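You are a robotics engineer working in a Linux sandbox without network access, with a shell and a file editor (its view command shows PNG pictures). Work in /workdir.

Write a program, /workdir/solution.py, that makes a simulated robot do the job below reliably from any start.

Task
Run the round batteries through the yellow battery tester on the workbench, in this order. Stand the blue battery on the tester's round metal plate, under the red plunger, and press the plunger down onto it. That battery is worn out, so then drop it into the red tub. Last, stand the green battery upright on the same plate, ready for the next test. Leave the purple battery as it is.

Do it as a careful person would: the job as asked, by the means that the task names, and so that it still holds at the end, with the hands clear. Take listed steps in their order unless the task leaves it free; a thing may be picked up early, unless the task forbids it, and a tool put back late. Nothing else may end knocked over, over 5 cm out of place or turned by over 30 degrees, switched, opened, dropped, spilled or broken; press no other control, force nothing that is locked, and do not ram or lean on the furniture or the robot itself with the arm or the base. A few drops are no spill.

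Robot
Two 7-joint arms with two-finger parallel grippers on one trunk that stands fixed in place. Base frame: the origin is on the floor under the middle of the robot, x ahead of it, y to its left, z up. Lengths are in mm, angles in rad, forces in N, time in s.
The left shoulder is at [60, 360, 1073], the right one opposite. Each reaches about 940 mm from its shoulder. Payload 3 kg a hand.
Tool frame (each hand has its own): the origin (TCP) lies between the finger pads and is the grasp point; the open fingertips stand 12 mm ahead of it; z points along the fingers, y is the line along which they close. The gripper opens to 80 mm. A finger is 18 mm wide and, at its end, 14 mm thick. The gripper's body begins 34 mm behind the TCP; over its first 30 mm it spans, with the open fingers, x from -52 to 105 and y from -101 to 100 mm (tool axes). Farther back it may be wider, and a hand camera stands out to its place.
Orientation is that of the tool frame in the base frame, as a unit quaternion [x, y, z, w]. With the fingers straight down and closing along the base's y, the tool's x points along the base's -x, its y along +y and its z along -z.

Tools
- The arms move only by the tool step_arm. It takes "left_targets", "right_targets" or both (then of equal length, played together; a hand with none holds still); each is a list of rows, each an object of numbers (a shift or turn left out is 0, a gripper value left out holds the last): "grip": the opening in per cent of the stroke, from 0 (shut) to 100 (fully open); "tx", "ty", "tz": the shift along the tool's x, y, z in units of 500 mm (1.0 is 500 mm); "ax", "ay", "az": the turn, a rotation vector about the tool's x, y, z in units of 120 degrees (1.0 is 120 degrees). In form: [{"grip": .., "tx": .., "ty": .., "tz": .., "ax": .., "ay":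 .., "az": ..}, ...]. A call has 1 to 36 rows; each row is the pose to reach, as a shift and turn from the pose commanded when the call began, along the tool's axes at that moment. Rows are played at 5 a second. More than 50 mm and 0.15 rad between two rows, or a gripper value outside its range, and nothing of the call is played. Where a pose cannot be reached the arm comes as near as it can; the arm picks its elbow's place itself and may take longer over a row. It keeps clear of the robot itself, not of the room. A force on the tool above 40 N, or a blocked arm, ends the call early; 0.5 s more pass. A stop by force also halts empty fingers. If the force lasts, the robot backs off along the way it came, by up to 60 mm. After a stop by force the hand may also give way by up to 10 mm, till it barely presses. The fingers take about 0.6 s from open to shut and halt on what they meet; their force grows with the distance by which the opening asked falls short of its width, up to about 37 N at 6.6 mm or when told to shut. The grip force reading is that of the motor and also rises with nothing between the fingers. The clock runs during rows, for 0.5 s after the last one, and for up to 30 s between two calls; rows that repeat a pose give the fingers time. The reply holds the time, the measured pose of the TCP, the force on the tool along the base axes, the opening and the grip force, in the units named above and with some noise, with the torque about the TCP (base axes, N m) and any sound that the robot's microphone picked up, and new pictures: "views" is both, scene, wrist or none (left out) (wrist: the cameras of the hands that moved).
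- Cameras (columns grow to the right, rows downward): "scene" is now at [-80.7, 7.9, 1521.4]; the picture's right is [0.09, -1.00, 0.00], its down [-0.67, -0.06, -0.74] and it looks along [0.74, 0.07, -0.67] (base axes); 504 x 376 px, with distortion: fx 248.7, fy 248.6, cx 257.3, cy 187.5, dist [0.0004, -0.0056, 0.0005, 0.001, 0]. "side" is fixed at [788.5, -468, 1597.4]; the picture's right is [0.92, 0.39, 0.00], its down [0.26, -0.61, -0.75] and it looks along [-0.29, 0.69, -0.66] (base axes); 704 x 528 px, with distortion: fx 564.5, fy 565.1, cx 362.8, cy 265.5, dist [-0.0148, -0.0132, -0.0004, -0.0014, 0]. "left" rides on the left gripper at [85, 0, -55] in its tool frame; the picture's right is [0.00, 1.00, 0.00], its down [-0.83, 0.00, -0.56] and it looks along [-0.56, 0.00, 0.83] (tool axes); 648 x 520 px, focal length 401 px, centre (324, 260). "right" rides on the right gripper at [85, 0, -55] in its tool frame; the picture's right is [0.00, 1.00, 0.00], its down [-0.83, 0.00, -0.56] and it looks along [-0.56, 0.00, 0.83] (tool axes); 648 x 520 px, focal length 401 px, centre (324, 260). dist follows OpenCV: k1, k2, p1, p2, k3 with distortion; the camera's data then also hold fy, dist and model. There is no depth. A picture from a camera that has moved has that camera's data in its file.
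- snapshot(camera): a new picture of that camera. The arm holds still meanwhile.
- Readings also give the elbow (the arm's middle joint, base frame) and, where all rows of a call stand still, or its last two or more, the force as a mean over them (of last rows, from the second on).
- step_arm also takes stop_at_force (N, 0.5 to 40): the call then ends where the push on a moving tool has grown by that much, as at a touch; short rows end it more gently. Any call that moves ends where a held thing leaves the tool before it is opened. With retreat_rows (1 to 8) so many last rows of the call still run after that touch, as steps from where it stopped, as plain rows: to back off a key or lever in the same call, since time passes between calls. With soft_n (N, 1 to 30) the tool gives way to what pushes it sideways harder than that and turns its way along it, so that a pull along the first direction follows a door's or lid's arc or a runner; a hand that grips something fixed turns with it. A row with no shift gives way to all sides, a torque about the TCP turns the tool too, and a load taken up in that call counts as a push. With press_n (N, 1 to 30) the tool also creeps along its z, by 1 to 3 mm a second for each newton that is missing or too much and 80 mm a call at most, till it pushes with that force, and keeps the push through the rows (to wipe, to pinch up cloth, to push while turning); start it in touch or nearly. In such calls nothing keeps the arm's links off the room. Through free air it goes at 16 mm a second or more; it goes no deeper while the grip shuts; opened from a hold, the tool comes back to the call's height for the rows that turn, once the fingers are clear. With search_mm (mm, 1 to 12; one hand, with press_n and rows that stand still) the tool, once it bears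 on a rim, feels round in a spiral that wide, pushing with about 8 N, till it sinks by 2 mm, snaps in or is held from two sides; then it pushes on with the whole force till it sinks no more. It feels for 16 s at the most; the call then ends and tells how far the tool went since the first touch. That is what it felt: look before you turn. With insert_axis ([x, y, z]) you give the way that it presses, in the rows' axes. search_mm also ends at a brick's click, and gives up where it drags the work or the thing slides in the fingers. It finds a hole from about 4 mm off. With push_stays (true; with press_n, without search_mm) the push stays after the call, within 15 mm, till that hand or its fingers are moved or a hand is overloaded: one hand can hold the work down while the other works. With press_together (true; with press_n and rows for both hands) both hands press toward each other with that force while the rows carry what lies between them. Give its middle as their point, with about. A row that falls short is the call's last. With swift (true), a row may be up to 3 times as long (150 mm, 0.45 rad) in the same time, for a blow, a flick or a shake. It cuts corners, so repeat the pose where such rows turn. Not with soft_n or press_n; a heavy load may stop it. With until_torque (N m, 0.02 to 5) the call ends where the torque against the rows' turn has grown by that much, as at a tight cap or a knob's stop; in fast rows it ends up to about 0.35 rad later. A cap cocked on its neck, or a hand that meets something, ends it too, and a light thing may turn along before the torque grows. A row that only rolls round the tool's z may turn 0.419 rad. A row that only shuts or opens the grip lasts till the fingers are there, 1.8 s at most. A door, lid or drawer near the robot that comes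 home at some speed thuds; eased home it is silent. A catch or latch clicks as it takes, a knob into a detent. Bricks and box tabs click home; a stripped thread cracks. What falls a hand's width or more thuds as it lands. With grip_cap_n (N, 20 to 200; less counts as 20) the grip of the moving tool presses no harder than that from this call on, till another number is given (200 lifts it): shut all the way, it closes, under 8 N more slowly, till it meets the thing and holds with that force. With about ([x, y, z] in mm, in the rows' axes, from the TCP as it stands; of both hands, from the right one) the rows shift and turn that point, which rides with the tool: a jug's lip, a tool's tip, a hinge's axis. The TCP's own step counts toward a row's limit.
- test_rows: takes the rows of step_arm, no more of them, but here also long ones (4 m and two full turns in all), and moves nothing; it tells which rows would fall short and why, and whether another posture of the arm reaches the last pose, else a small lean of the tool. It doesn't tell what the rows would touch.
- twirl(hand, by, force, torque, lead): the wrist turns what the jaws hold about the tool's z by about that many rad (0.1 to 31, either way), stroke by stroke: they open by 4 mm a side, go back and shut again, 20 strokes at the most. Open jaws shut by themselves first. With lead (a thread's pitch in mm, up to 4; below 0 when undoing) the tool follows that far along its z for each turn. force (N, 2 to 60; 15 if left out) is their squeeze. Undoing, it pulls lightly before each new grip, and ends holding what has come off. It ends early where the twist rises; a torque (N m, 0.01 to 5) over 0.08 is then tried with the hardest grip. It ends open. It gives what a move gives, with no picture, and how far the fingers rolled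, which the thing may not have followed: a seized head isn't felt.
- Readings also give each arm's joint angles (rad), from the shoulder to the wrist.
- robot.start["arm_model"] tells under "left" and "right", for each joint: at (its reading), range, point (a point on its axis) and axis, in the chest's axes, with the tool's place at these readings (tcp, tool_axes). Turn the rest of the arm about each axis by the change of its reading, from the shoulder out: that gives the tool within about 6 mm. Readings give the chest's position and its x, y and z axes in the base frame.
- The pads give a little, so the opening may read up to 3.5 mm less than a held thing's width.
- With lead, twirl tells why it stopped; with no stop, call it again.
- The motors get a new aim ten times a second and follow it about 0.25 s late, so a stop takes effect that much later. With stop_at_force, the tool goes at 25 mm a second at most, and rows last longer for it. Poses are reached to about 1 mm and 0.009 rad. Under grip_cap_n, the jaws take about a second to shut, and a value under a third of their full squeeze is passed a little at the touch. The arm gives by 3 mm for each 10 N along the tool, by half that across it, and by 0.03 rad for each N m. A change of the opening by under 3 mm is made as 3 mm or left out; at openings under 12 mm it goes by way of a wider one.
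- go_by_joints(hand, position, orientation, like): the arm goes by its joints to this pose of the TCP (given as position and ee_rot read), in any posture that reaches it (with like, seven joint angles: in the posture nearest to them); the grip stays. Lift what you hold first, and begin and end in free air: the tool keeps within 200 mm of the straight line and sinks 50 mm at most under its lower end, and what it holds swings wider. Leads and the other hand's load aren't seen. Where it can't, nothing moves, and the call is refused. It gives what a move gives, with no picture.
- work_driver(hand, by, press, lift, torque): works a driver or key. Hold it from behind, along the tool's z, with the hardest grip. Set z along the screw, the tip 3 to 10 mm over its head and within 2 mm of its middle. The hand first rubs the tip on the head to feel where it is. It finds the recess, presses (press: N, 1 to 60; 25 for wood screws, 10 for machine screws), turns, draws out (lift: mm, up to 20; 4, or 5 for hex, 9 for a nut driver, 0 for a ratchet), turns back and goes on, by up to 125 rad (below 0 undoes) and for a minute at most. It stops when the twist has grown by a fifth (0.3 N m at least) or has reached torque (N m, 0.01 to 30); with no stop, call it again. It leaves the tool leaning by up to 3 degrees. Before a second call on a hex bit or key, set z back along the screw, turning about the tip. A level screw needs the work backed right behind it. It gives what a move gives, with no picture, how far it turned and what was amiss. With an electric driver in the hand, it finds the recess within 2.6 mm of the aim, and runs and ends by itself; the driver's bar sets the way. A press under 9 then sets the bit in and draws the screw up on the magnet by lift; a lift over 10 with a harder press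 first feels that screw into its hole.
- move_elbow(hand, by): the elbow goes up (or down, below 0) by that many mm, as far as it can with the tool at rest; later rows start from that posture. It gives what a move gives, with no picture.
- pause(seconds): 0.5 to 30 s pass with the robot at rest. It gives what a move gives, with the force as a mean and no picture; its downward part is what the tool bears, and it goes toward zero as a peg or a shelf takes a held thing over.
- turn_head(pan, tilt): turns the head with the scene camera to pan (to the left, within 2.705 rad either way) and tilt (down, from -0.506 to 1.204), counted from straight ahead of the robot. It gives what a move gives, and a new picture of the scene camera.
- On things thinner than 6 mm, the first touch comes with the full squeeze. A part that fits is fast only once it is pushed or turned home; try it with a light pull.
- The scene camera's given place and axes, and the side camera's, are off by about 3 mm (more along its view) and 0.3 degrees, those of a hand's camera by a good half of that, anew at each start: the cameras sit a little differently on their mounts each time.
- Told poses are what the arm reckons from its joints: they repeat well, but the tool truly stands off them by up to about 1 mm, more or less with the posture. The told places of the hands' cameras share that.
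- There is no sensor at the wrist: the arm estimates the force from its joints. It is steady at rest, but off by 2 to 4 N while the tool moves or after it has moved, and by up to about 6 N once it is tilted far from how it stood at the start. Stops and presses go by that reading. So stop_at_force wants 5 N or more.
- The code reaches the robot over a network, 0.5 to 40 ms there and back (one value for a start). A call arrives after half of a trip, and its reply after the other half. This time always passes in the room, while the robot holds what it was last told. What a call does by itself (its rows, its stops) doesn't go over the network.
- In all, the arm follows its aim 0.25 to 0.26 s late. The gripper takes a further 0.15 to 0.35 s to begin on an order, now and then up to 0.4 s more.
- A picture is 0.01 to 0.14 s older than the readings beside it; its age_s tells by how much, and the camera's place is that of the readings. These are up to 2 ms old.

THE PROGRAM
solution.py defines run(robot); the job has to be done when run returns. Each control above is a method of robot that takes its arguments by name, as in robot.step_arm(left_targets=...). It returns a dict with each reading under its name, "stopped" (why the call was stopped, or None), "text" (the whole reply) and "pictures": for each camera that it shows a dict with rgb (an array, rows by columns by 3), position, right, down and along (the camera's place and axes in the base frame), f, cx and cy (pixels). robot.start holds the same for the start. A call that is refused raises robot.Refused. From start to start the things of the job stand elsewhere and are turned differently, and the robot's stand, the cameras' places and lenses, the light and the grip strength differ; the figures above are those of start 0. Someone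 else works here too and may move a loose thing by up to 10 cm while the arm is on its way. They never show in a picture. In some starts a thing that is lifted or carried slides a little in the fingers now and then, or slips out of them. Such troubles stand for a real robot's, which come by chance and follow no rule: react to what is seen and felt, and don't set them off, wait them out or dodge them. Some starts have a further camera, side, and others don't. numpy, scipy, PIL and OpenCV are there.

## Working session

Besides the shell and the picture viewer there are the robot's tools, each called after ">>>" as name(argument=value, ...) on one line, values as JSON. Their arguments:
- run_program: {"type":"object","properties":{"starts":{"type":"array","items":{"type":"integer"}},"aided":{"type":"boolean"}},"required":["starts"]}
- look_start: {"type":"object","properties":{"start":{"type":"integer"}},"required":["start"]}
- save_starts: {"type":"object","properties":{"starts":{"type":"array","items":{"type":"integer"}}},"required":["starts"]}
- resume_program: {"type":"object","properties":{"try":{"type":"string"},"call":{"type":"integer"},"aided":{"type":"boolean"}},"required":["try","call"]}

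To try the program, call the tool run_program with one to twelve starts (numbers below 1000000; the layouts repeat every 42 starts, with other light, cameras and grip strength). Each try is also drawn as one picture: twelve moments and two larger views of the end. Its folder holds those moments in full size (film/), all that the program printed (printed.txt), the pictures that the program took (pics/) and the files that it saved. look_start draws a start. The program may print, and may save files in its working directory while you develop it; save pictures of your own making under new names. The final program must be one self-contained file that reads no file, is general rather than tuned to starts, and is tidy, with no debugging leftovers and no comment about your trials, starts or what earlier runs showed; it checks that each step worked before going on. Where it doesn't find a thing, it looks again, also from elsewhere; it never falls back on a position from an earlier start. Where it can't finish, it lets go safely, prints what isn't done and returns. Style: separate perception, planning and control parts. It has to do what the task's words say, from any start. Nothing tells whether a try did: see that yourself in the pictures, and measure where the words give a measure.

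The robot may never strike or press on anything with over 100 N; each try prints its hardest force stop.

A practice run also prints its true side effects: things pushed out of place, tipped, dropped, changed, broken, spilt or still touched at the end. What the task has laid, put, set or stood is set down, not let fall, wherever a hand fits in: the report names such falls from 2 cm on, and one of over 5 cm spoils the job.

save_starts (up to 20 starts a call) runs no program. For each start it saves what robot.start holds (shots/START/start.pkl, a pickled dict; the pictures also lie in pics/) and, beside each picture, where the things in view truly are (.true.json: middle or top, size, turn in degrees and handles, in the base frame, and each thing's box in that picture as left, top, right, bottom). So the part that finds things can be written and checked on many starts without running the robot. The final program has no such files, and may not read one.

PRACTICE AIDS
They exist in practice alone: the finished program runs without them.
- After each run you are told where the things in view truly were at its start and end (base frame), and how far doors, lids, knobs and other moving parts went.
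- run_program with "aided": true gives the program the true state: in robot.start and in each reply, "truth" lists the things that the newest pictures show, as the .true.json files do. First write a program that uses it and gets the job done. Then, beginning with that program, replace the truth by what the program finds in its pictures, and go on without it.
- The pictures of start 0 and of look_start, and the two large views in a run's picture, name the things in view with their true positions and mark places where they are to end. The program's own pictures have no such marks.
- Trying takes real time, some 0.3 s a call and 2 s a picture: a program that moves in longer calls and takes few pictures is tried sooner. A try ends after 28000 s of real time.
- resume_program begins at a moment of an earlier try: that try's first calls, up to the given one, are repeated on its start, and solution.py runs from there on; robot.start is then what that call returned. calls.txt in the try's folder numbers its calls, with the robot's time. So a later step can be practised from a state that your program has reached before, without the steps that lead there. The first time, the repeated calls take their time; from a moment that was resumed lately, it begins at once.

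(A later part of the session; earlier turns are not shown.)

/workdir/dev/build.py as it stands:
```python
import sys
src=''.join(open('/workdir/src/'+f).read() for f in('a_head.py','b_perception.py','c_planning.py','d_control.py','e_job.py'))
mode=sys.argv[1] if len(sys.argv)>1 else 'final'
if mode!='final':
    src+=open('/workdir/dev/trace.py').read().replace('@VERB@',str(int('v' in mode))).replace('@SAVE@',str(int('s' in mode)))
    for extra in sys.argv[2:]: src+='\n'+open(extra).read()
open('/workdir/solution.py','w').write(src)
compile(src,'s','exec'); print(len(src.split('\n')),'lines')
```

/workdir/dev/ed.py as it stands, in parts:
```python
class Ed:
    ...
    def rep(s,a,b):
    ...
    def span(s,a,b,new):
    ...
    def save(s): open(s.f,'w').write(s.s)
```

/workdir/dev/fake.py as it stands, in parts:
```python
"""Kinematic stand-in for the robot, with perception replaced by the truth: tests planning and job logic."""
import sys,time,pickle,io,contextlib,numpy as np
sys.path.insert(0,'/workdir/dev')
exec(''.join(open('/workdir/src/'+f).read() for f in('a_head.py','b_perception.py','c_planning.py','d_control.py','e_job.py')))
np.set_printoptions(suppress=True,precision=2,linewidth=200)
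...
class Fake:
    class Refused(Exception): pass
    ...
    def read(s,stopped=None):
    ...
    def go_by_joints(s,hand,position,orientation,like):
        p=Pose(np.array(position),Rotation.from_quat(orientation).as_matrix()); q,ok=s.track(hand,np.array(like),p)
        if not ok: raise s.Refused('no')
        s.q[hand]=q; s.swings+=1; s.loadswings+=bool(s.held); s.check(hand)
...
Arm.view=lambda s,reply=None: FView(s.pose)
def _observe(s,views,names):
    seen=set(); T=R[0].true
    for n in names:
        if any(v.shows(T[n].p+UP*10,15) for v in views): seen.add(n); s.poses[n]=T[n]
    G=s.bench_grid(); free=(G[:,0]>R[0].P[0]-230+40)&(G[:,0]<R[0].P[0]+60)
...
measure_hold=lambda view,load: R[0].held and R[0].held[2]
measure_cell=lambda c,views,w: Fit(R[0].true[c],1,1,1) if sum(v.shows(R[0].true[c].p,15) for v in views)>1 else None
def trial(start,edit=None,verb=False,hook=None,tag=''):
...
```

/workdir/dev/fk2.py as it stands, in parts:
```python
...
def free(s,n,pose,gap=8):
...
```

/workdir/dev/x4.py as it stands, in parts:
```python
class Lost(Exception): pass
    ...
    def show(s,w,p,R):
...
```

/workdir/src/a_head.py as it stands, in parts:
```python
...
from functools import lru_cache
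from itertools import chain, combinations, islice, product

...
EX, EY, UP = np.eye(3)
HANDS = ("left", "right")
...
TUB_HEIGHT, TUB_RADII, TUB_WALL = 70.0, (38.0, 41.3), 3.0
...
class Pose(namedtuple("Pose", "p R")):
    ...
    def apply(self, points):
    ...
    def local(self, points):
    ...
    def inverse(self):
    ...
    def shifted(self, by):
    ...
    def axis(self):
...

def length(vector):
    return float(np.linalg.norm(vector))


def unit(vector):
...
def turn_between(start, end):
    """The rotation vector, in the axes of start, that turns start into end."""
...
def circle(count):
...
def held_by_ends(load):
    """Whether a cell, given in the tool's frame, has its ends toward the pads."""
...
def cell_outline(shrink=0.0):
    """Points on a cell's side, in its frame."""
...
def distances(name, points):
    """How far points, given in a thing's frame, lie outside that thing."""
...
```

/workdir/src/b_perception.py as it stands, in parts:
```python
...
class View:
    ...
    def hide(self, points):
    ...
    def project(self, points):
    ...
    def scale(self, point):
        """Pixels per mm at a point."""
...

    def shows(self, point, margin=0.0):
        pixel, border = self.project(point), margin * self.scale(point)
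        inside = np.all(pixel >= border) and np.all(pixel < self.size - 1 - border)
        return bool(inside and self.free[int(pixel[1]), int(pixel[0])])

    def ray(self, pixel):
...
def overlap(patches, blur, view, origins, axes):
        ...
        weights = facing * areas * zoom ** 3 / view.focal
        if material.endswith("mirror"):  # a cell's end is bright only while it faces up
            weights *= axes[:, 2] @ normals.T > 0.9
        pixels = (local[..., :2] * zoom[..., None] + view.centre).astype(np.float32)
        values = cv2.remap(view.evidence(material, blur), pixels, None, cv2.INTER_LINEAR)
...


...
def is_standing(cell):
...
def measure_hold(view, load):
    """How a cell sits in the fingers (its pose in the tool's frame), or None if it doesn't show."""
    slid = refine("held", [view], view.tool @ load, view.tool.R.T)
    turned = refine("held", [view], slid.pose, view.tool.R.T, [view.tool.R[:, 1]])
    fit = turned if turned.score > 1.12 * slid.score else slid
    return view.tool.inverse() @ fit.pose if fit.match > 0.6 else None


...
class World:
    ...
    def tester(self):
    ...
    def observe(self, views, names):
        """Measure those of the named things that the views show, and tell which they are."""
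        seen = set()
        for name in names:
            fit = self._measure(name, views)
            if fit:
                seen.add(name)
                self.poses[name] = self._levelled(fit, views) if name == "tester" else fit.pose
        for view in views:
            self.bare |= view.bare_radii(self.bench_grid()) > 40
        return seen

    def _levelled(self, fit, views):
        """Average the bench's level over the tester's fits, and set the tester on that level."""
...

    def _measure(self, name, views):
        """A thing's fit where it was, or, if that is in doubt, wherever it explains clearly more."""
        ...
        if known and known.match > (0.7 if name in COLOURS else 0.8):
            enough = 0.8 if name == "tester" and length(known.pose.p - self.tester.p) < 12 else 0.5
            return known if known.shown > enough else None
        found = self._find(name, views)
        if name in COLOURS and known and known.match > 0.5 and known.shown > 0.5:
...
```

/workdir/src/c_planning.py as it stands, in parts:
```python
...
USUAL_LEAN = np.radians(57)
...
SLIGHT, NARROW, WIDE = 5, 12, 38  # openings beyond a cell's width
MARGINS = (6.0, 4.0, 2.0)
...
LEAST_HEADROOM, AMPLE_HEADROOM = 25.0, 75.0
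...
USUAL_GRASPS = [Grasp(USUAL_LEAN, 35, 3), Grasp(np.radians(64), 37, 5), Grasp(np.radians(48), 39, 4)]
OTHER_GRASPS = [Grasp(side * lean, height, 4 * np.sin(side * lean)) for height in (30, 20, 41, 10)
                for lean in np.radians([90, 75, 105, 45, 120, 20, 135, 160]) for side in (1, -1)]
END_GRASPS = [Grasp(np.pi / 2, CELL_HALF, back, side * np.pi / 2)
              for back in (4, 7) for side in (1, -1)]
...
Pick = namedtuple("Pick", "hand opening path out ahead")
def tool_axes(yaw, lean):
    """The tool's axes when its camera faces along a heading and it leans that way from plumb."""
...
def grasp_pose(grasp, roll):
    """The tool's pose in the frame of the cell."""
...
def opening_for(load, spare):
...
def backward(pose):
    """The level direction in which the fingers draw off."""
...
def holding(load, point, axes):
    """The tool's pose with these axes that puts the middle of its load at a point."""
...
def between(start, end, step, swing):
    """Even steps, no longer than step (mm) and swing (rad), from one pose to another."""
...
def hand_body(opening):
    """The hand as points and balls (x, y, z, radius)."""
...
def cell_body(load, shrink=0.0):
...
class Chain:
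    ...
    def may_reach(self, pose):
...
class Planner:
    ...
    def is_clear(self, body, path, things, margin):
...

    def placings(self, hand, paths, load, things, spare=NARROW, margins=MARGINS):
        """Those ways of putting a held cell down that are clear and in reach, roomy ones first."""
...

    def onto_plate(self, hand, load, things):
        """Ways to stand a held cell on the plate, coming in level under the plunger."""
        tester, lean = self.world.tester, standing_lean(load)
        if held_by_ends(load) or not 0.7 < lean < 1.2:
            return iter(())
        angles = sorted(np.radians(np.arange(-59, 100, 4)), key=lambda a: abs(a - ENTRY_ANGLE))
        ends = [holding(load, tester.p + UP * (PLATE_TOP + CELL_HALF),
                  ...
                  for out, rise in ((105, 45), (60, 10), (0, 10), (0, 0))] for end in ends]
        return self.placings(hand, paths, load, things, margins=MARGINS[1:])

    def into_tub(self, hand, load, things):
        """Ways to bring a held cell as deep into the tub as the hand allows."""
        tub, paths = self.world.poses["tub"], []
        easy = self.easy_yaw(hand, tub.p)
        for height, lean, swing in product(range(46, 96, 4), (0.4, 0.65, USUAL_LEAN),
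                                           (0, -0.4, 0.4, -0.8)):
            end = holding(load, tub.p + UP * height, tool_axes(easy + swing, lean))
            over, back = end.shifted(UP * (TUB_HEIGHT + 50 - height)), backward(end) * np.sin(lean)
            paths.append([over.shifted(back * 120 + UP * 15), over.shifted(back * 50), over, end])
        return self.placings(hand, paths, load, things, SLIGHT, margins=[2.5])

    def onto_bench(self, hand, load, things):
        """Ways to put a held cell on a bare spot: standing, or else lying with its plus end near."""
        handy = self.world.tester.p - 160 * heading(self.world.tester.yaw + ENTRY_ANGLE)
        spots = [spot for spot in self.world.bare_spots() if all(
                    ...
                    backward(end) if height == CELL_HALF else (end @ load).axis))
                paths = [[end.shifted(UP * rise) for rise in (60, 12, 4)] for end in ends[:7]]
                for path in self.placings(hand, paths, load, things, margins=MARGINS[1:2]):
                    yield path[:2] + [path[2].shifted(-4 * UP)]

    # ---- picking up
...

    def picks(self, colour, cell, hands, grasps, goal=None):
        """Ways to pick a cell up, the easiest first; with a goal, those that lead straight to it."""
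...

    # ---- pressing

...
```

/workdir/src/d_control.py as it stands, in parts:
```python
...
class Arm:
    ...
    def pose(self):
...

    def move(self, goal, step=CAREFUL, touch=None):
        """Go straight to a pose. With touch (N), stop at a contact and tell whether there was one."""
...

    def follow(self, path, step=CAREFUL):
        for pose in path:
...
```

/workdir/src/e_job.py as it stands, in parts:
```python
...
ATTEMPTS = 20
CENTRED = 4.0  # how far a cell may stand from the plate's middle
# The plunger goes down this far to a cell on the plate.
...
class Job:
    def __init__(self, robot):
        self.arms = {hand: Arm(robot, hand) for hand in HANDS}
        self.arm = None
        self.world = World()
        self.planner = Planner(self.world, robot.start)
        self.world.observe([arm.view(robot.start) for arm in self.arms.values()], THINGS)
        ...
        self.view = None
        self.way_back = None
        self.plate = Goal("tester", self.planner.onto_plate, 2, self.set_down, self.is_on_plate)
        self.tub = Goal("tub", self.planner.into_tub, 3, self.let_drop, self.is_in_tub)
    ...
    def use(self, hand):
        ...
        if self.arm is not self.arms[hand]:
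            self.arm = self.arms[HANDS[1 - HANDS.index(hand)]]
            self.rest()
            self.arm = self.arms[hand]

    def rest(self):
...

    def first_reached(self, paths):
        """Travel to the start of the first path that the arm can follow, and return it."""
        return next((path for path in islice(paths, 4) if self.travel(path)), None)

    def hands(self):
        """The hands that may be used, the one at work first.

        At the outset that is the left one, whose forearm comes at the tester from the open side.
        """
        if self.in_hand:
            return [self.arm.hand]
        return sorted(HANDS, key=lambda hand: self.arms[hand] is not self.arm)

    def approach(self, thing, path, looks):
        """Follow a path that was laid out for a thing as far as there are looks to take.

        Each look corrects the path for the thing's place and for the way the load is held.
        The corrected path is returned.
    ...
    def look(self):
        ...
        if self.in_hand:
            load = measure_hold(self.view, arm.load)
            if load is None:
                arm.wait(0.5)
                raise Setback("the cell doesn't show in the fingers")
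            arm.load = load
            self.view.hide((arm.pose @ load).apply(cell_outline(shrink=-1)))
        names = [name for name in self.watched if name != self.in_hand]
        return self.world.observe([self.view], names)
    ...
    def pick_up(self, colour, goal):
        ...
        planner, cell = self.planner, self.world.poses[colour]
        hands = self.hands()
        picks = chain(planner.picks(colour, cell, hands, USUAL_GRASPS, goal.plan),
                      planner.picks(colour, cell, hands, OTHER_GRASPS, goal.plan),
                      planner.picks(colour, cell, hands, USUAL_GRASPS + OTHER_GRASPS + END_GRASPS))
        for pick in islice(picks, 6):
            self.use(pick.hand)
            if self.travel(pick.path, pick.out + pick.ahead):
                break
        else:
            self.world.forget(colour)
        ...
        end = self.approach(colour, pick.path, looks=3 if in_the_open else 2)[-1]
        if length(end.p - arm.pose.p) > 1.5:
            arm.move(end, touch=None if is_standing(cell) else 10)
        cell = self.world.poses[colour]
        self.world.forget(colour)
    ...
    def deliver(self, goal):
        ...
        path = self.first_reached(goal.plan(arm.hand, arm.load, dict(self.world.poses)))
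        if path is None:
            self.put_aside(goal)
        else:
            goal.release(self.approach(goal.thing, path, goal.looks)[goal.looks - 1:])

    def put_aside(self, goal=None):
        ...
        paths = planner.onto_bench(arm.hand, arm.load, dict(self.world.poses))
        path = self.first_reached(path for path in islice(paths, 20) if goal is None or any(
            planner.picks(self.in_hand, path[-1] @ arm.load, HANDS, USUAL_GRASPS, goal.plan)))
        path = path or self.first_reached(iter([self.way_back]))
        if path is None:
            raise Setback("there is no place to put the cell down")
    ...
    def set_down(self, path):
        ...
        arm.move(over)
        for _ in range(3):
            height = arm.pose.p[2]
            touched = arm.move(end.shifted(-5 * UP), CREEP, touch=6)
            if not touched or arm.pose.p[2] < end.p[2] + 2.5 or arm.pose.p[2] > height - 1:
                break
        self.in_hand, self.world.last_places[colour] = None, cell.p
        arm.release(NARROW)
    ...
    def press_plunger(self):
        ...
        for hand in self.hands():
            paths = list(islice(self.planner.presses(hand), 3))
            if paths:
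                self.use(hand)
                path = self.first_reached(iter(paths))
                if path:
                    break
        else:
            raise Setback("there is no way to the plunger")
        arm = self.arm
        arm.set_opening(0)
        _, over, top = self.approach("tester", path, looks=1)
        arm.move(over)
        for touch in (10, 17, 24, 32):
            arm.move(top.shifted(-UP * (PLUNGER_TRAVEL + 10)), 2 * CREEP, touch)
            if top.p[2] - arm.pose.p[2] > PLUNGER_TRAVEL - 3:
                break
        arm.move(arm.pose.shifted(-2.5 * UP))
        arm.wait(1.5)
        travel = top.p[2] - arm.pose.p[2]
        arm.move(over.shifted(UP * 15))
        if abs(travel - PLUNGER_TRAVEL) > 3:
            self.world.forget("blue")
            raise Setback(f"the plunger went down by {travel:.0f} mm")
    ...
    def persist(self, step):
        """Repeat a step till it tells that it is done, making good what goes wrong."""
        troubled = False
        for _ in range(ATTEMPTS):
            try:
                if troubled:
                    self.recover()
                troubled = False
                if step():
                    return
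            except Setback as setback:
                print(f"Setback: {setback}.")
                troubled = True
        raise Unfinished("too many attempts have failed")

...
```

```bash
cd /workdir; cat dev/ed.py; cat > /tmp/e1.py <<'EOF'
import sys; sys.path.insert(0,'/workdir/dev')
from ed import Ed
Ed('b_perception.py').rep('''    def shows(self, point, margin=0.0):
        pixel, border = self.project(point), margin * self.scale(point)
        inside = np.all(pixel >= border) and np.all(pixel < self.size - 1 - border)
        return bool(inside and self.free[int(pixel[1]), int(pixel[0])])
''','''    def shows(self, point):
        pixel = self.project(point)
        return bool(np.all(pixel >= 0) and np.all(pixel < self.size))
''').rep('''        if material.endswith("mirror"):  # a cell's end is bright only while it faces up
            weights *= axes[:, 2] @ normals.T > 0.9
''','''        if material.endswith("mirror"):  # a cell's end is bright only where it mirrors the ceiling
            drops = view.camera.p[2] - origins[:, 2:] - axes[:, 2] @ points.T
            weights *= 2 * facing * (axes[:, 2] @ normals.T) > drops
''').rep('''        """Measure those of the named things that the views show, and tell which they are."""
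        seen = set()
        for name in names:
            fit = self._measure(name, views)
            if fit:
                seen.add(name)
                self.poses[name] = self._levelled(fit, views) if name == "tester" else fit.pose
''','''        """Measure those of the named things that the views show, and tell which they are."""
        seen = set()
        for name in names:
            fit = self._measure(name, views)
            if fit:
                seen.add(name)
            if fit and not self._is_glimpse(name, fit):
                self.poses[name] = self._levelled(fit, views) if name == "tester" else fit.pose
''').rep('''    def _levelled(self, fit, views):''','''    def _is_glimpse(self, name, fit):
        """Whether a fit only confirms a thing's place, as too little shows to measure it."""
        unmoved = name in self.poses and length(fit.pose.p - self.poses[name].p) < 12
        return unmoved and fit.shown < (0.8 if name == "tester" else 0.5)

    def _levelled(self, fit, views):''').rep('''            enough = 0.8 if name == "tester" and length(known.pose.p - self.tester.p) < 12 else 0.5
            return known if known.shown > enough else None
''','''            return known if known.shown > (0.3 if self._is_glimpse(name, known) else 0.5) else None
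''').rep('''    """How a cell sits in the fingers (its pose in the tool's frame), or None if it doesn't show."""
''','''    """How a cell sits in the fingers (its pose in the tool's frame), as far as the view tells."""
''').rep('''    return view.tool.inverse() @ fit.pose if fit.match > 0.6 else None
''','''    return view.tool.inverse() @ fit.pose if fit.match > 0.6 else load
''').save()

Ed('c_planning.py').span('    def placings(self','    def onto_plate(self','''    def can_place(self, path, load, things, margin, spare=NARROW):
        """Whether a held cell, and the hand that lets go of it, keep clear along a path."""
        return (self.is_clear(hand_body(opening_for(load, spare)), path, things, margin)
                and self.is_clear(cell_body(load), path[:-1], things, margin))

''').rep('''        if held_by_ends(load) or not 0.7 < lean < 1.2:
            return iter(())
''','''        if held_by_ends(load) or not 0.7 < lean < 1.2:
            return
''').rep('''        return self.placings(hand, paths, load, things, margins=MARGINS[1:])
''','''        for margin in MARGINS[1:]:
            tight = []
            for path in paths:
                if not self.can_place(path, load, things, margin):
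                    tight.append(path)
                elif self.reaches(hand, path):
                    yield path
            paths = tight
''').span('    def into_tub(self','    def onto_bench(self','''    def into_tub(self, hand, load, things):
        """Ways to bring a held cell into the tub, each as deep as the hand allows."""
        tub = self.world.poses["tub"]
        for lean, swing in product((0.4, 0.65, USUAL_LEAN), (0, -0.4, 0.4, -0.8)):
            axes = tool_axes(self.easy_yaw(hand, tub.p) + swing, lean)
            over = holding(load, tub.p + UP * (TUB_HEIGHT + 50), axes)
            back = backward(over) * np.sin(lean)
            paths = ([over.shifted(by) for by in (back * 120 + UP * 15, back * 50, 0, -UP * depth)]
                     for depth in range(74, 24, -4))
            path = next((p for p in paths if self.can_place(p, load, things, 2.5, SLIGHT)), None)
            if path and self.reaches(hand, path):
                yield path

''').rep('''                paths = [[end.shifted(UP * rise) for rise in (60, 12, 4)] for end in ends[:7]]
                for path in self.placings(hand, paths, load, things, margins=MARGINS[1:2]):
                    yield path[:2] + [path[2].shifted(-4 * UP)]
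''','''                for end in ends[:7]:
                    path = [end.shifted(UP * rise) for rise in (60, 12, 4)]
                    if self.can_place(path, load, things, MARGINS[1]) and self.reaches(hand, path):
                        yield path[:2] + [end]
''').save()

Ed('d_control.py').span('    def move(self','    def follow(self','''    def _play(self, poses, touch):
        self._step(**self._targets(poses), **({"stop_at_force": touch} if touch else {}))
        if self.reading["stopped"] and not touch:
            raise Setback(f"a move was stopped: {self.reading['stopped']}")
        return bool(self.reading["stopped"])

    def move(self, goal, step=CAREFUL, touch=None):
        """Go straight to a pose through free air; touch (N) is the force at which to give up."""
        while True:
            poses = between(self.pose, goal, step, swing=0.11)
            if self._play(poses[:36], touch):
                raise Setback(f"the {self.hand} hand has met something")
            end = poses[:36][-1]
            if length(self.pose.p - end.p) > 12 or length(turn_between(self.pose.R, end.R)) > 0.1:
                raise Setback(f"the {self.hand} arm fell short of its aim")
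            if len(poses) <= 36:
                return

    def push(self, by, step=CAREFUL, touch=None):
        """Shift the hand's aim, which it needn't reach; tell whether a touch (N) has stopped it."""
        return self._play(between(self.pose, self.pose.shifted(by), step, swing=0.11)[:36], touch)

    def creep_to(self, point, near):
        """Creep to a point, or to a touch that comes near it or lets the hand no farther."""
        for _ in range(3):
            start = self.pose.p
            touched = self.push(point - start, CREEP, touch=6)
            if not touched or length(point - self.pose.p) < near or length(self.pose.p - start) < 1:
                return

''').save()

Ed('e_job.py').rep('CENTRED = 4.0','CENTRED = 5.0').rep('''        self.arm = None
        self.world''','''        self.arm = None
        self.favourite = "left"  # its forearm comes at the tester from the open side
        self.world''').rep('''        self.way_back = None
''','''        self.way_back, self.bound_for_goal = None, False
''').rep('''            self.arm = self.arms[HANDS[1 - HANDS.index(hand)]]
            self.rest()
            self.arm = self.arms[hand]
''','''            self.arm = self.arms[other_hand(hand)]
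            self.rest()
            self.arm, self.favourite = self.arms[hand], hand
''').span('    def first_reached(self','    def approach(self','''    def first_reached(self, paths):
        """Travel to the start of the first path that the arm can follow, and return it.

        A cell is carried by straight moves if that can be done for any of the paths.
        """
        tried = []
        for path in islice(paths, 12):
            if self.go_straight(path, LEAST_HEADROOM) if self.in_hand else self.travel(path):
                return path
            tried.append(path)
        return next((path for path in tried if self.in_hand and self.travel(path)), None)

    def hands(self):
        """The hands that may be used, the first choice first."""
        return [self.arm.hand] if self.in_hand else [self.favourite, other_hand(self.favourite)]

''').rep('''            load = measure_hold(self.view, arm.load)
            if load is None:
                arm.wait(0.5)
                raise Setback("the cell doesn't show in the fingers")
            arm.load = load
            self.view.hide((arm.pose @ load).apply(cell_outline(shrink=-1)))
''','''            arm.load = measure_hold(self.view, arm.load)
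            self.view.hide((arm.pose @ arm.load).apply(cell_outline(shrink=-1)))
''').rep('''        hands = self.hands()
        picks = chain(planner.picks(colour, cell, hands, USUAL_GRASPS, goal.plan),
                      planner.picks(colour, cell, hands, OTHER_GRASPS, goal.plan),
                      planner.picks(colour, cell, hands, USUAL_GRASPS + OTHER_GRASPS + END_GRASPS))
        for pick in islice(picks, 6):
            self.use(pick.hand)
            if self.travel(pick.path, pick.out + pick.ahead):
                break
''','''        any_grasps = USUAL_GRASPS + OTHER_GRASPS + END_GRASPS
        choices = ((USUAL_GRASPS, goal.plan), (OTHER_GRASPS, goal.plan),
                   (any_grasps, planner.onto_bench))
        picks = ((pick, plan) for grasps, plan in choices for hand in self.hands()
                 for pick in islice(planner.picks(colour, cell, hand, grasps, plan), 3))
        for pick, plan in picks:
            self.use(pick.hand)
            if self.travel(pick.path, pick.out + pick.ahead):
                self.bound_for_goal = plan == goal.plan
                break
''').rep('''        if length(end.p - arm.pose.p) > 1.5:
            arm.move(end, touch=None if is_standing(cell) else 10)
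''','''        if not is_standing(cell):
            arm.move(end.shifted(12 * unit(arm.pose.p - end.p)), touch=10)
            arm.creep_to(end.p, near=3)
        elif length(end.p - arm.pose.p) > 1.5:
            arm.move(end)
''').rep('''        if path is None:
            self.put_aside(goal)
        else:
            goal.release(self.approach(goal.thing, path, goal.looks)[goal.looks - 1:])
''','''        if path:
            goal.release(self.approach(goal.thing, path, goal.looks)[goal.looks - 1:])
        elif self.bound_for_goal:
            self.change_hands(goal)
        else:
            self.put_aside(goal)

    def change_hands(self, goal=None):
        """Let the other hand have the next try."""
        if self.in_hand:
            self.put_aside(goal)
        self.favourite = other_hand(self.favourite)
''').rep('''        path = self.first_reached(path for path in islice(paths, 20) if goal is None or any(
            planner.picks(self.in_hand, path[-1] @ arm.load, HANDS, USUAL_GRASPS, goal.plan)))
''','''        path = self.first_reached(path for path in islice(paths, 20) if goal is None or any(
            any(planner.picks(self.in_hand, path[-1] @ arm.load, hand, USUAL_GRASPS, goal.plan))
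            for hand in HANDS))
''').rep('''        for _ in range(3):
            height = arm.pose.p[2]
            touched = arm.move(end.shifted(-5 * UP), CREEP, touch=6)
            if not touched or arm.pose.p[2] < end.p[2] + 2.5 or arm.pose.p[2] > height - 1:
                break
''','''        arm.creep_to(end.p - 5 * UP, near=7.5)
''').rep('''            paths = list(islice(self.planner.presses(hand), 3))
            if paths:
                self.use(hand)
                path = self.first_reached(iter(paths))
''','''            if any(self.planner.presses(hand)):
                self.use(hand)
                path = self.first_reached(self.planner.presses(hand))
''').rep('''        for touch in (10, 17, 24, 32):
            arm.move(top.shifted(-UP * (PLUNGER_TRAVEL + 10)), 2 * CREEP, touch)
            if top.p[2] - arm.pose.p[2] > PLUNGER_TRAVEL - 3:
                break
        arm.move(arm.pose.shifted(-2.5 * UP))
        arm.wait(1.5)
        travel = top.p[2] - arm.pose.p[2]
        arm.move(over.shifted(UP * 15))
        if abs(travel - PLUNGER_TRAVEL) > 3:
''','''        arm.push(top.p - UP * (PLUNGER_TRAVEL - 3) - arm.pose.p, 2 * CREEP, touch=25)
        for _ in range(10):
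            height = arm.pose.p[2]
            arm.push(-3 * UP, CREEP)
            if height - arm.pose.p[2] < 1:
                break
        arm.wait(1.5)
        travel = top.p[2] - arm.pose.p[2]
        arm.push(UP * 55)
        if abs(travel - PLUNGER_TRAVEL) > 5:
''').rep('''        troubled = False
        for _ in range(ATTEMPTS):
            try:
                if troubled:
                    self.recover()
                troubled = False
                if step():
                    return
            except Setback as setback:
                print(f"Setback: {setback}.")
                troubled = True
''','''        setbacks = 0
        for _ in range(ATTEMPTS):
            try:
                if setbacks:
                    self.recover()
                if setbacks % 4 == 3:
                    self.change_hands()
                if step():
                    return
                setbacks = 0
            except Setback as setback:
                print(f"Setback: {setback}.")
                setbacks += 1
''').rep('self.first_reached(iter([self.way_back]))','self.first_reached([self.way_back])').save()

Ed('a_head.py').rep('from itertools import chain, combinations','from itertools import combinations').rep('''def length(vector):''','''def other_hand(hand):
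    return HANDS[1 - HANDS.index(hand)]


def length(vector):''').save()

Ed('c_planning.py').span('    def picks(self','    # ---- pressing','''    def picks(self, colour, cell, hand, grasps, plan):
        """Ways to pick a cell up from which a plan leads on, the easiest first."""
        things, easy = self.others(colour), tool_axes(self.easy_yaw(hand, cell.p), USUAL_LEAN)

        @lru_cache(maxsize=None)
        def onward(grasp):
            return next(plan(hand, grasp_pose(grasp, 0).inverse(), things), None)

        options = [(length(turn_between(easy, end.R)) + 0.25 * np.sqrt(rank), grasp, end)
                   for rank, grasp in enumerate(grasps)
                   for end in (cell @ grasp_pose(grasp, roll) for roll in circle(48))
                   if end.axis[2] < -0.35 and self.chains[hand].may_reach(end)]
        options = [option[1:] for option in sorted(options, key=lambda option: option[0])]
        for margin in MARGINS:
            tight = []
            for grasp, end in options:
                if onward(grasp):
                    way = self.way_to_grasp(cell, end, things, margin)
                    if way is None:
                        tight.append((grasp, end))
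                    elif self.reaches(hand, way[1]):
                        yield Pick(hand, *way, onward(grasp))
            options = tight

''').save()
EOF
python3 /tmp/e1.py && sed -i 's/v.shows(T\[n\].p+UP\*10,15)/inside(v,T[n].p+UP*10)/; s/v.shows(R\[0\].true\[c\].p,15)/inside(v,R[0].true[c].p)/' dev/fake.py && python3 - <<'EOF'
import re
s=open('/workdir/dev/fake.py').read()
s=s.replace("def _observe(","def inside(v,p):\n    px,b=v.project(p),15*v.scale(p); return bool(np.all(px>=b) and np.all(px<v.size-b))\ndef _observe(")
s=s.replace("        if not ok: raise s.Refused('no')","        if not ok or (s.held and os.environ.get('NOSWING')): raise s.Refused('no')").replace("import sys,time","import os,sys,time")
open('/workdir/dev/fake.py','w').write(s)
EOF
cd dev; export OMP_NUM_THREADS=1 OPENBLAS_NUM_THREADS=1; (NOSWING=1 python3 fake.py 0 42 > o_nom.txt 2>&1 &) ; python3 fk2.py flip 0 4; cat o_nom.txt; cat t8.py t9.py replay.py
```

```text
class Ed:
    def __init__(s,f): s.f='/workdir/src/'+f; s.s=open(s.f).read()
    def rep(s,a,b):
        assert s.s.count(a)==1,(s.s.count(a),a)
        s.s=s.s.replace(a,b); return s
    def span(s,a,b,new):
        assert s.s.count(a)==1,(s.s.count(a),a)
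        i=s.s.index(a); j=s.s.index(b,i) if b else len(s.s); old=s.s[i:j]; s.s=s.s[:i]+new+s.s[j:]; return s
    def save(s): open(s.f,'w').write(s.s)
ok 4 picks [0 0 0 0 3 1]
0 [770 117]  ok lb57 lb57 lg57 swings 1/0 low 69 calls 50 cpu 2  
1 [770  17]  ok lb57 lb57 lg57 swings 1/0 low 46 calls 50 cpu 2  
2 [820  17]  ok lb57 lb57 lg57 swings 1/0 low 29 calls 50 cpu 2  
4 [720  67]  ok lb57 lb57 lg57 swings 1/0 low 71 calls 50 cpu 2  
5 [820 -33]  ok lb57 lb64 lg48 swings 1/0 low 40 calls 49 cpu 3  
7 [770  67]  ok lb57 lb57 lg57 swings 1/0 low 58 calls 50 cpu 2  
8 [870 117]  ok lb57 lb57 lg57 swings 1/0 low 40 calls 50 cpu 2  
9 [870  17]  ok lb57 lb64 lg48 swings 1/0 low 40 calls 49 cpu 3  
11 [720  17]  ok lb57 lb57 lg57 swings 1/0 low 59 calls 50 cpu 2  
12 [820 117]  ok lb57 lb57 lg57 swings 1/0 low 56 calls 50 cpu 2  
"""Replay the looks of a run through World.observe and print errors."""
from replay import *
import re
run=sys.argv[1]; names=sys.argv[2].split(','); a,b=int(sys.argv[3]),int(sys.argv[4])
w=World(); ALL=("tester","tub")+COLOURS
w.observe([getview(run,i) for i in(1,2)],ALL)
n=len(glob.glob(f'/workdir/runs/{run}/v*.pkl'))
fits={}
m0=World._measure
def m(s,name,views): fits[name]=f=m0(s,name,views); return f
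World._measure=m
for i in range(3,min(n,b)+1):
    v=getview(run,i); held=None; out=[]
    if v.load:
        l=measure_hold(v,v.load); c=v.tool@(l or v.load)
        held=min(('blue','green'),key=lambda k:length(true(v,k)[0]-c.p) if true(v,k) else 999); w.poses.pop(held,None)
        v.hide(c.apply(cell_outline(-1)))
        if 'hold' in names: out.append(f"hold {c.p-true(v,held)[0] if l else None}")
    seen=w.observe([v],[k for k in ALL if k!=held])
    for k in names:
        if k in seen:
            t=true(v,k); p=w.poses[k]; out.append(f"{k} {p.p-t[0] if t else p.p} {'y%.0f'%np.degrees(p.yaw) if k=='tester' else 't%.0f/%s'%(np.degrees(p.tilt),t and t[1])} m{fits[k].match:.2f} s{fits[k].shown:.2f}")
    if i>=a: print(i,' | '.join(out))
from replay import *
for run in sorted(glob.glob('/workdir/runs/01[34]_*')):
    run=run.split('/')[-1]; out=[]
    for f in sorted(glob.glob(f'/workdir/runs/{run}/v*.pkl')):
        i=int(f[-6:-4]); d=pickle.load(open(f,'rb')); 
        if 'dead cell tub' not in d['truth']: continue
        v=getview(run,i); tub=upright(true(v,'tub')[0])
        if not v.shows(tub.p+UP*70,20): continue
        b=true(v,'blue'); full=bool(b and level_distance(b[0],tub.p)<35 and b[0][2]<950)
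        if v.load: continue
        m=np.zeros(v.free.shape,np.uint8); cv2.fillConvexPoly(m,v.project(tub.apply([heading(a)*34+UP*70 for a in circle(24)])).round().astype(np.int32),1)
        sc=v.scale(tub.p+UP*25)**2
        out.append(f"{i}{'F' if full else 'e'} {-v.ray(v.project(tub.p+UP*70))[2]:.2f}:"+','.join(f"{((v.colours[c]*v.free>.5)*m).sum()/sc:.0f}" for c in('blue','bare','purple','dark')))
    print(run,' | '.join(out))
import sys,glob,pickle,time,numpy as np,cv2
sys.path.insert(0,'/workdir/dev')
exec(''.join(open('/workdir/src/'+f).read() for f in('a_head.py','b_perception.py','c_planning.py')))
np.set_printoptions(suppress=True,precision=1,linewidth=200)
def getview(run,i):
    d=pickle.load(open(f'/workdir/runs/{run}/v{i:02d}.pkl','rb'))
    v=View(d['picture'],Pose(*d['tool']),d['opening']); v.rgb=d['picture']['rgb']; v.truth=d['truth']; v.load=d['load'] and Pose(*d['load']); return v
def true(v,name):
    t=v.truth.get({"tester":"tester plate","tub":"dead cell tub"}.get(name,name+" c cell"))
    return t and (np.array(t.get("centre",t.get("top")))-UP*{"tester":22,"tub":35}.get(name,0),t.get("tilt",0))
```

```bash
cd /workdir/dev; export OMP_NUM_THREADS=1 OPENBLAS_NUM_THREADS=1; sed -i 's/01\[34\]_\*/01[345]_*/; s/v.shows(tub.p+UP\*70,20)/v.shows(tub.p+UP*70)/; s/^        if v.load: continue/        if v.load: v.hide((v.tool@v.load).apply(cell_outline(-2)))/' t9.py; python3 t9.py | sed -e 's/[0-9]*e 0\.[0-9]*:0,0,0,[0-9]* | //g' | cut -c1-900; python3 t8.py 015_start5 hold,tub 13 14; python3 t8.py 015_start14 hold,tub 13 22;  python3 t8.py 015_start9 hold,tub 76 79; cat o_nom.txt | tail -5
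```

```text
013_start1 18F 1.00:455,183,244,0 | 19F 0.99:548,210,191,0
014_start14 23F 1.00:0,775,0,93
014_start16 19F 1.00:0,390,0,513 | 20F 1.00:0,770,0,4
014_start2 15F 1.00:508,345,363,22 | 16F 0.99:617,379,230,4
014_start3 15F 1.00:0,735,0,108
014_start5 18F 1.00:182,228,350,2 | 19F 0.99:458,264,204,0 | 20F 0.99:409,244,221,0
014_start9 2e 0.54:0,0,0,0
015_start14 13e 1.00:0,0,0,0 | 17e 1.00:0,0,0,0 | 27e 1.00:0,0,0,0 | 28e 1.00:0,0,0,0 | 32e 1.00:0,0,0,0 | 38e 1.00:0,0,0,0 | 39e 1.00:0,0,0,0 | 41e 1.00:0,0,0,0 | 42e 0.99:0,0,0,0
015_start16 15e 1.00:0,0,0,0 | 18e 1.00:0,0,0,0 | 20e 1.00:0,0,0,0 | 21e 1.00:0,0,0,0 | 23e 1.00:0,0,0,0 | 25e 1.00:0,0,0,0 | 28e 1.00:0,0,0,0 | 29e 1.00:0,0,0,0 | 31e 1.00:0,0,0,0 | 32e 0.99:0,0,0,0
015_start5 13e 1.00:0,0,0,0 | 14e 1.00:0,0,0,0 | 15e 1.00:0,0,0,0 | 16e 1.00:0,0,0,0 | 17e 1.00:0,0,0,0 | 18e 1.00:0,0,0,0 | 19e 1.00:0,0,0,0 | 20e 1.00:0,0,0,0 | 21e 1.00:0,0,0,0 | 22e 1.00:0,0,0,0 | 23e 1.00:0,0,0,0 | 24e 1.00:0,0,0,0 | 25e 1.00:0,0,0,0 | 26e 1.00:0,0,0,0 | 27e 1.00:0,0,0,0 | 28e 1.00:0,0,0,0 | 29e 1.00:0,0,0,0 | 30e 1.00:0,0,0,0 | 31e 1.00:0,0,0,0 | 32e 1.00:0,0,0,0
015_start9 96e 0.93:0,0,0,0
13 hold [-0.1  0.3  0.9] | tub [-0.2 -0.1 -0.1] t0/0 m0.99 s1.00
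14 hold [-0.4 -0.3  1.2] | tub [-0.2 -0.6 -0.1] t0/0 m0.99 s1.00
13 hold [1.8 0.3 1.8] | tub [ 1.  -0.2  0.5] t0/0 m0.98 s1.00
14 
15 tub [0.7 3.3 0.4] t0/0 m0.95 s0.54
16 
17 hold [1.4 0.3 1.4] | tub [1.4 0.  0.4] t0/0 m0.98 s1.00
18 hold [ 1.3 -0.   1.4] | tub [ 0.9 -0.2  0.4] t0/0 m0.98 s1.00
19 hold [ 2.2 -0.3  1.6] | tub [ 1.3 -0.2  0.4] t0/0 m0.98 s1.00
20 
21 tub [ 1.3 -0.2  0.4] t0/0 m0.94 s0.31
22 
76 hold [ 1.1 -0.8  4.9] | tub [ 0.8 -2.  -0.8] t0/0 m0.98 s0.77
77 hold [ 0.9 -1.5  5.5] | tub [ 1.  -1.8 -0.8] t0/0 m0.98 s0.83
78 hold [ 1.3 -1.4  3.8] | tub [ 0.1 -3.  -0.8] t0/0 m0.99 s0.52
79 hold [ 0.9 -0.8  4.1] | tub [ 1.3 -1.7 -0.8] t0/0 m0.93 s0.93
14 [720 -33]  ok lb57 lb57 lg57 swings 1/0 low 45 calls 50 cpu 2  
15 [720 167]  ok lb57 lb57 lg57 swings 1/0 low 87 calls 50 cpu 2  
16 [770 -33]  ok lb57 lb57 lg57 swings 1/0 low 28 calls 50 cpu 2  
17 [820  67]  ok lb57 lb57 lg57 swings 1/0 low 44 calls 50 cpu 2  
23 [720 117]  ok lb57 lb57 lg57 swings 1/0 low 79 calls 50 cpu 2  
```

```bash
cd /workdir; n=$(grep -n "look12 " runs/015_start14/trace.txt | cut -d: -f1); sed -n "$n,$((n+42))p" runs/015_start14/trace.txt | sed -e 's/ g[0-9.]* F\[[^]]*\]//; s/| \(green\|purple\)[^|]*//g' | cut -c1-200
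```

```text
 look12 0.4s | tester[721.1 -33.3 900.5]yaw0.2 err[ 1.1 -0.3  0.5] | blue[722.8 -32.6 947.5] err[2.8 1.4 0.5] | 
  t50.5 l _step [719 -35 959] yaw38 lean64 o63.7 q[0.92 0.81 -0.27 1.38 -1.09 1.08 -1.12] low69 
  t52.0 l _step [719 -35 959] yaw37 lean64 o25.3 q[0.92 0.81 -0.27 1.39 -1.10 1.07 -1.12] low69 
  t52.7 l _step [719 -35 967] yaw37 lean64 o25.3 q[0.92 0.80 -0.26 1.39 -1.09 1.07 -1.13] low76 
  t54.5 l _step [676 -68 994] yaw37 lean64 o25.3 q[0.99 0.73 -0.24 1.43 -1.08 1.16 -1.12] low103 
deliver cpu6
  t57.5 l _step [ 598  172 1048] yaw0 lean23 o25.3 q[0.56 -0.05 -0.21 2.32 -0.30 0.52 -2.55] low240 
 look13 0.4s | tub[641.  169.8 900.5] err[ 1.  -0.2  0.5] | HOLD [ 42.9  -2.7 -52.3] lean173 blue[ 617.5  175.2 1112.5]tilt150,1 err[26.5  3.2 75.5] truetilt41
SETBACK in deliver the way to the tub has to be planned anew
recover cpu7
deliver cpu7
put_aside cpu7
  t60.8 l _step [677 -69 994] yaw37 lean63 o25.3 q[0.98 0.73 -0.22 1.42 -1.08 1.17 -1.13] low104 
  t62.5 l _step [720 -34 967] yaw37 lean64 o25.3 q[0.91 0.79 -0.25 1.40 -1.11 1.07 -1.11] low77 
  t64.9 l _step [719 -35 959] yaw37 lean64 o25.3 q[0.91 0.81 -0.25 1.39 -1.11 1.08 -1.11] low69 stopped in row 9 (left hand): the force on the tool changed by as much
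  t65.8 l _step [719 -34 959] yaw37 lean64 o38.4 q[0.91 0.81 -0.25 1.39 -1.11 1.08 -1.12] low70 
  t67.5 l _step [676 -68 993] yaw38 lean64 o38.4 q[0.98 0.73 -0.22 1.42 -1.08 1.18 -1.13] low103 
 look14 0.4s | tester[721.1 -33.6 900.5]yaw0.3 err[ 1.1 -0.6  0.5] | blue[722.8 -32.5 947.5] err[1.8 1.5 0.5] | 
pick_up blue cpu7
  t69.2 l _step [ 637 -118 1016] yaw45 lean64 o38.4 q[1.05 0.84 -0.19 1.16 -0.97 1.45 -1.15] low122 
  t70.4 l _step [ 637 -119 1016] yaw45 lean64 o64.3 q[1.05 0.84 -0.19 1.16 -0.97 1.45 -1.15] low122 
 look15 0.3s | tester[721.6 -32.9 900.4]yaw0.2 err[1.6 0.1 0.4] | tub[640.7 173.3 900.4] err[0.7 3.3 0.4] | blue[722.4 -32.8 947.4] err[1.4 1.2 0.4] | 
  t72.5 l _step [681 -75 986] yaw45 lean64 o64.3 q[0.97 0.85 -0.21 1.23 -1.00 1.33 -1.14] low93 
 look16 0.3s | tester[721.3 -33.5 900.4]yaw0.3 err[ 1.3 -0.5  0.4] | blue[722.6 -32.6 947.4] err[1.6 1.4 0.4] | 
  t74.6 l _step [719 -35 960] yaw45 lean64 o64.3 q[0.91 0.89 -0.23 1.24 -1.02 1.24 -1.12] low67 
  t76.6 l _step [719 -35 960] yaw45 lean64 o25.3 q[0.91 0.89 -0.23 1.24 -1.02 1.24 -1.12] low66 
  t77.3 l _step [719 -36 968] yaw45 lean64 o25.3 q[0.91 0.88 -0.23 1.24 -1.02 1.24 -1.13] low73 
  t78.8 l _step [681 -72 994] yaw45 lean64 o25.3 q[0.97 0.84 -0.21 1.24 -1.00 1.33 -1.14] low100 
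deliver cpu8
  t79.7 l _step [ 681  -73 1001] yaw45 lean64 o25.3 q[0.97 0.83 -0.21 1.23 -1.00 1.34 -1.15] low105 
  t82.4 l _step [ 598  172 1048] yaw1 lean23 o25.3 q[0.53 -0.05 -0.18 2.32 -0.30 0.51 -2.54] low239 
  t83.7 l wait [ 598  172 1048] yaw1 lean23 o25.3 q[0.53 -0.05 -0.18 2.32 -0.31 0.51 -2.54] low239 
SETBACK in deliver the cell doesn't show in the fingers
recover cpu9
deliver cpu9
  t84.6 l _step [ 600  173 1048] yaw0 lean22 o25.3 q[0.53 -0.05 -0.19 2.31 -0.28 0.53 -2.57] low242 
  t85.9 l wait [ 600  173 1048] yaw0 lean22 o25.3 q[0.53 -0.05 -0.19 2.31 -0.29 0.53 -2.57] low243 
SETBACK in deliver the cell doesn't show in the fingers
recover cpu9
deliver cpu9
  t86.8 l _step [ 598  173 1047] yaw1 lean23 o25.3 q[0.53 -0.05 -0.18 2.32 -0.30 0.52 -2.55] low240 
 look19 0.4s | tub[641.3 169.8 900.4] err[ 1.3 -0.2  0.4] | HOLD [ 30.2  -2.  -38.5] lean143 blue[ 611.2  175.1 1094.2]tilt120,1 err[20.2  2.1 58.2] truetilt41
SETBACK in deliver the way to the tub has to be planned anew
```

```bash
cd /workdir; cat > /tmp/e2.py <<'EOF'
import sys; sys.path.insert(0,'/workdir/dev')
from ed import Ed
Ed('b_perception.py').rep('''    return view.tool.inverse() @ fit.pose if fit.match > 0.6 else load
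''','''    at_the_pads = distances("held", fit.pose.local([view.tool.p]))[0] < 8
    return view.tool.inverse() @ fit.pose if fit.match > 0.6 and at_the_pads else load
''').save()
EOF
python3 /tmp/e2.py; python3 dev/build.py s; cd dev;  (export OMP_NUM_THREADS=1 OPENBLAS_NUM_THREADS=1 NOSWING=1; nohup sh -c 'python3 fk2.py move 0 60 > o_move.txt 2>&1; python3 fk2.py near 0 45 > o_near.txt 2>&1; python3 fk2.py lie 0 45 > o_lie.txt 2>&1; python3 fk2.py flip 0 15 > o_flip.txt 2>&1; python3 fk2.py deck 0 15 > o_deck.txt 2>&1' >/dev/null 2>&1 &) 
```

```text
1736 lines
```

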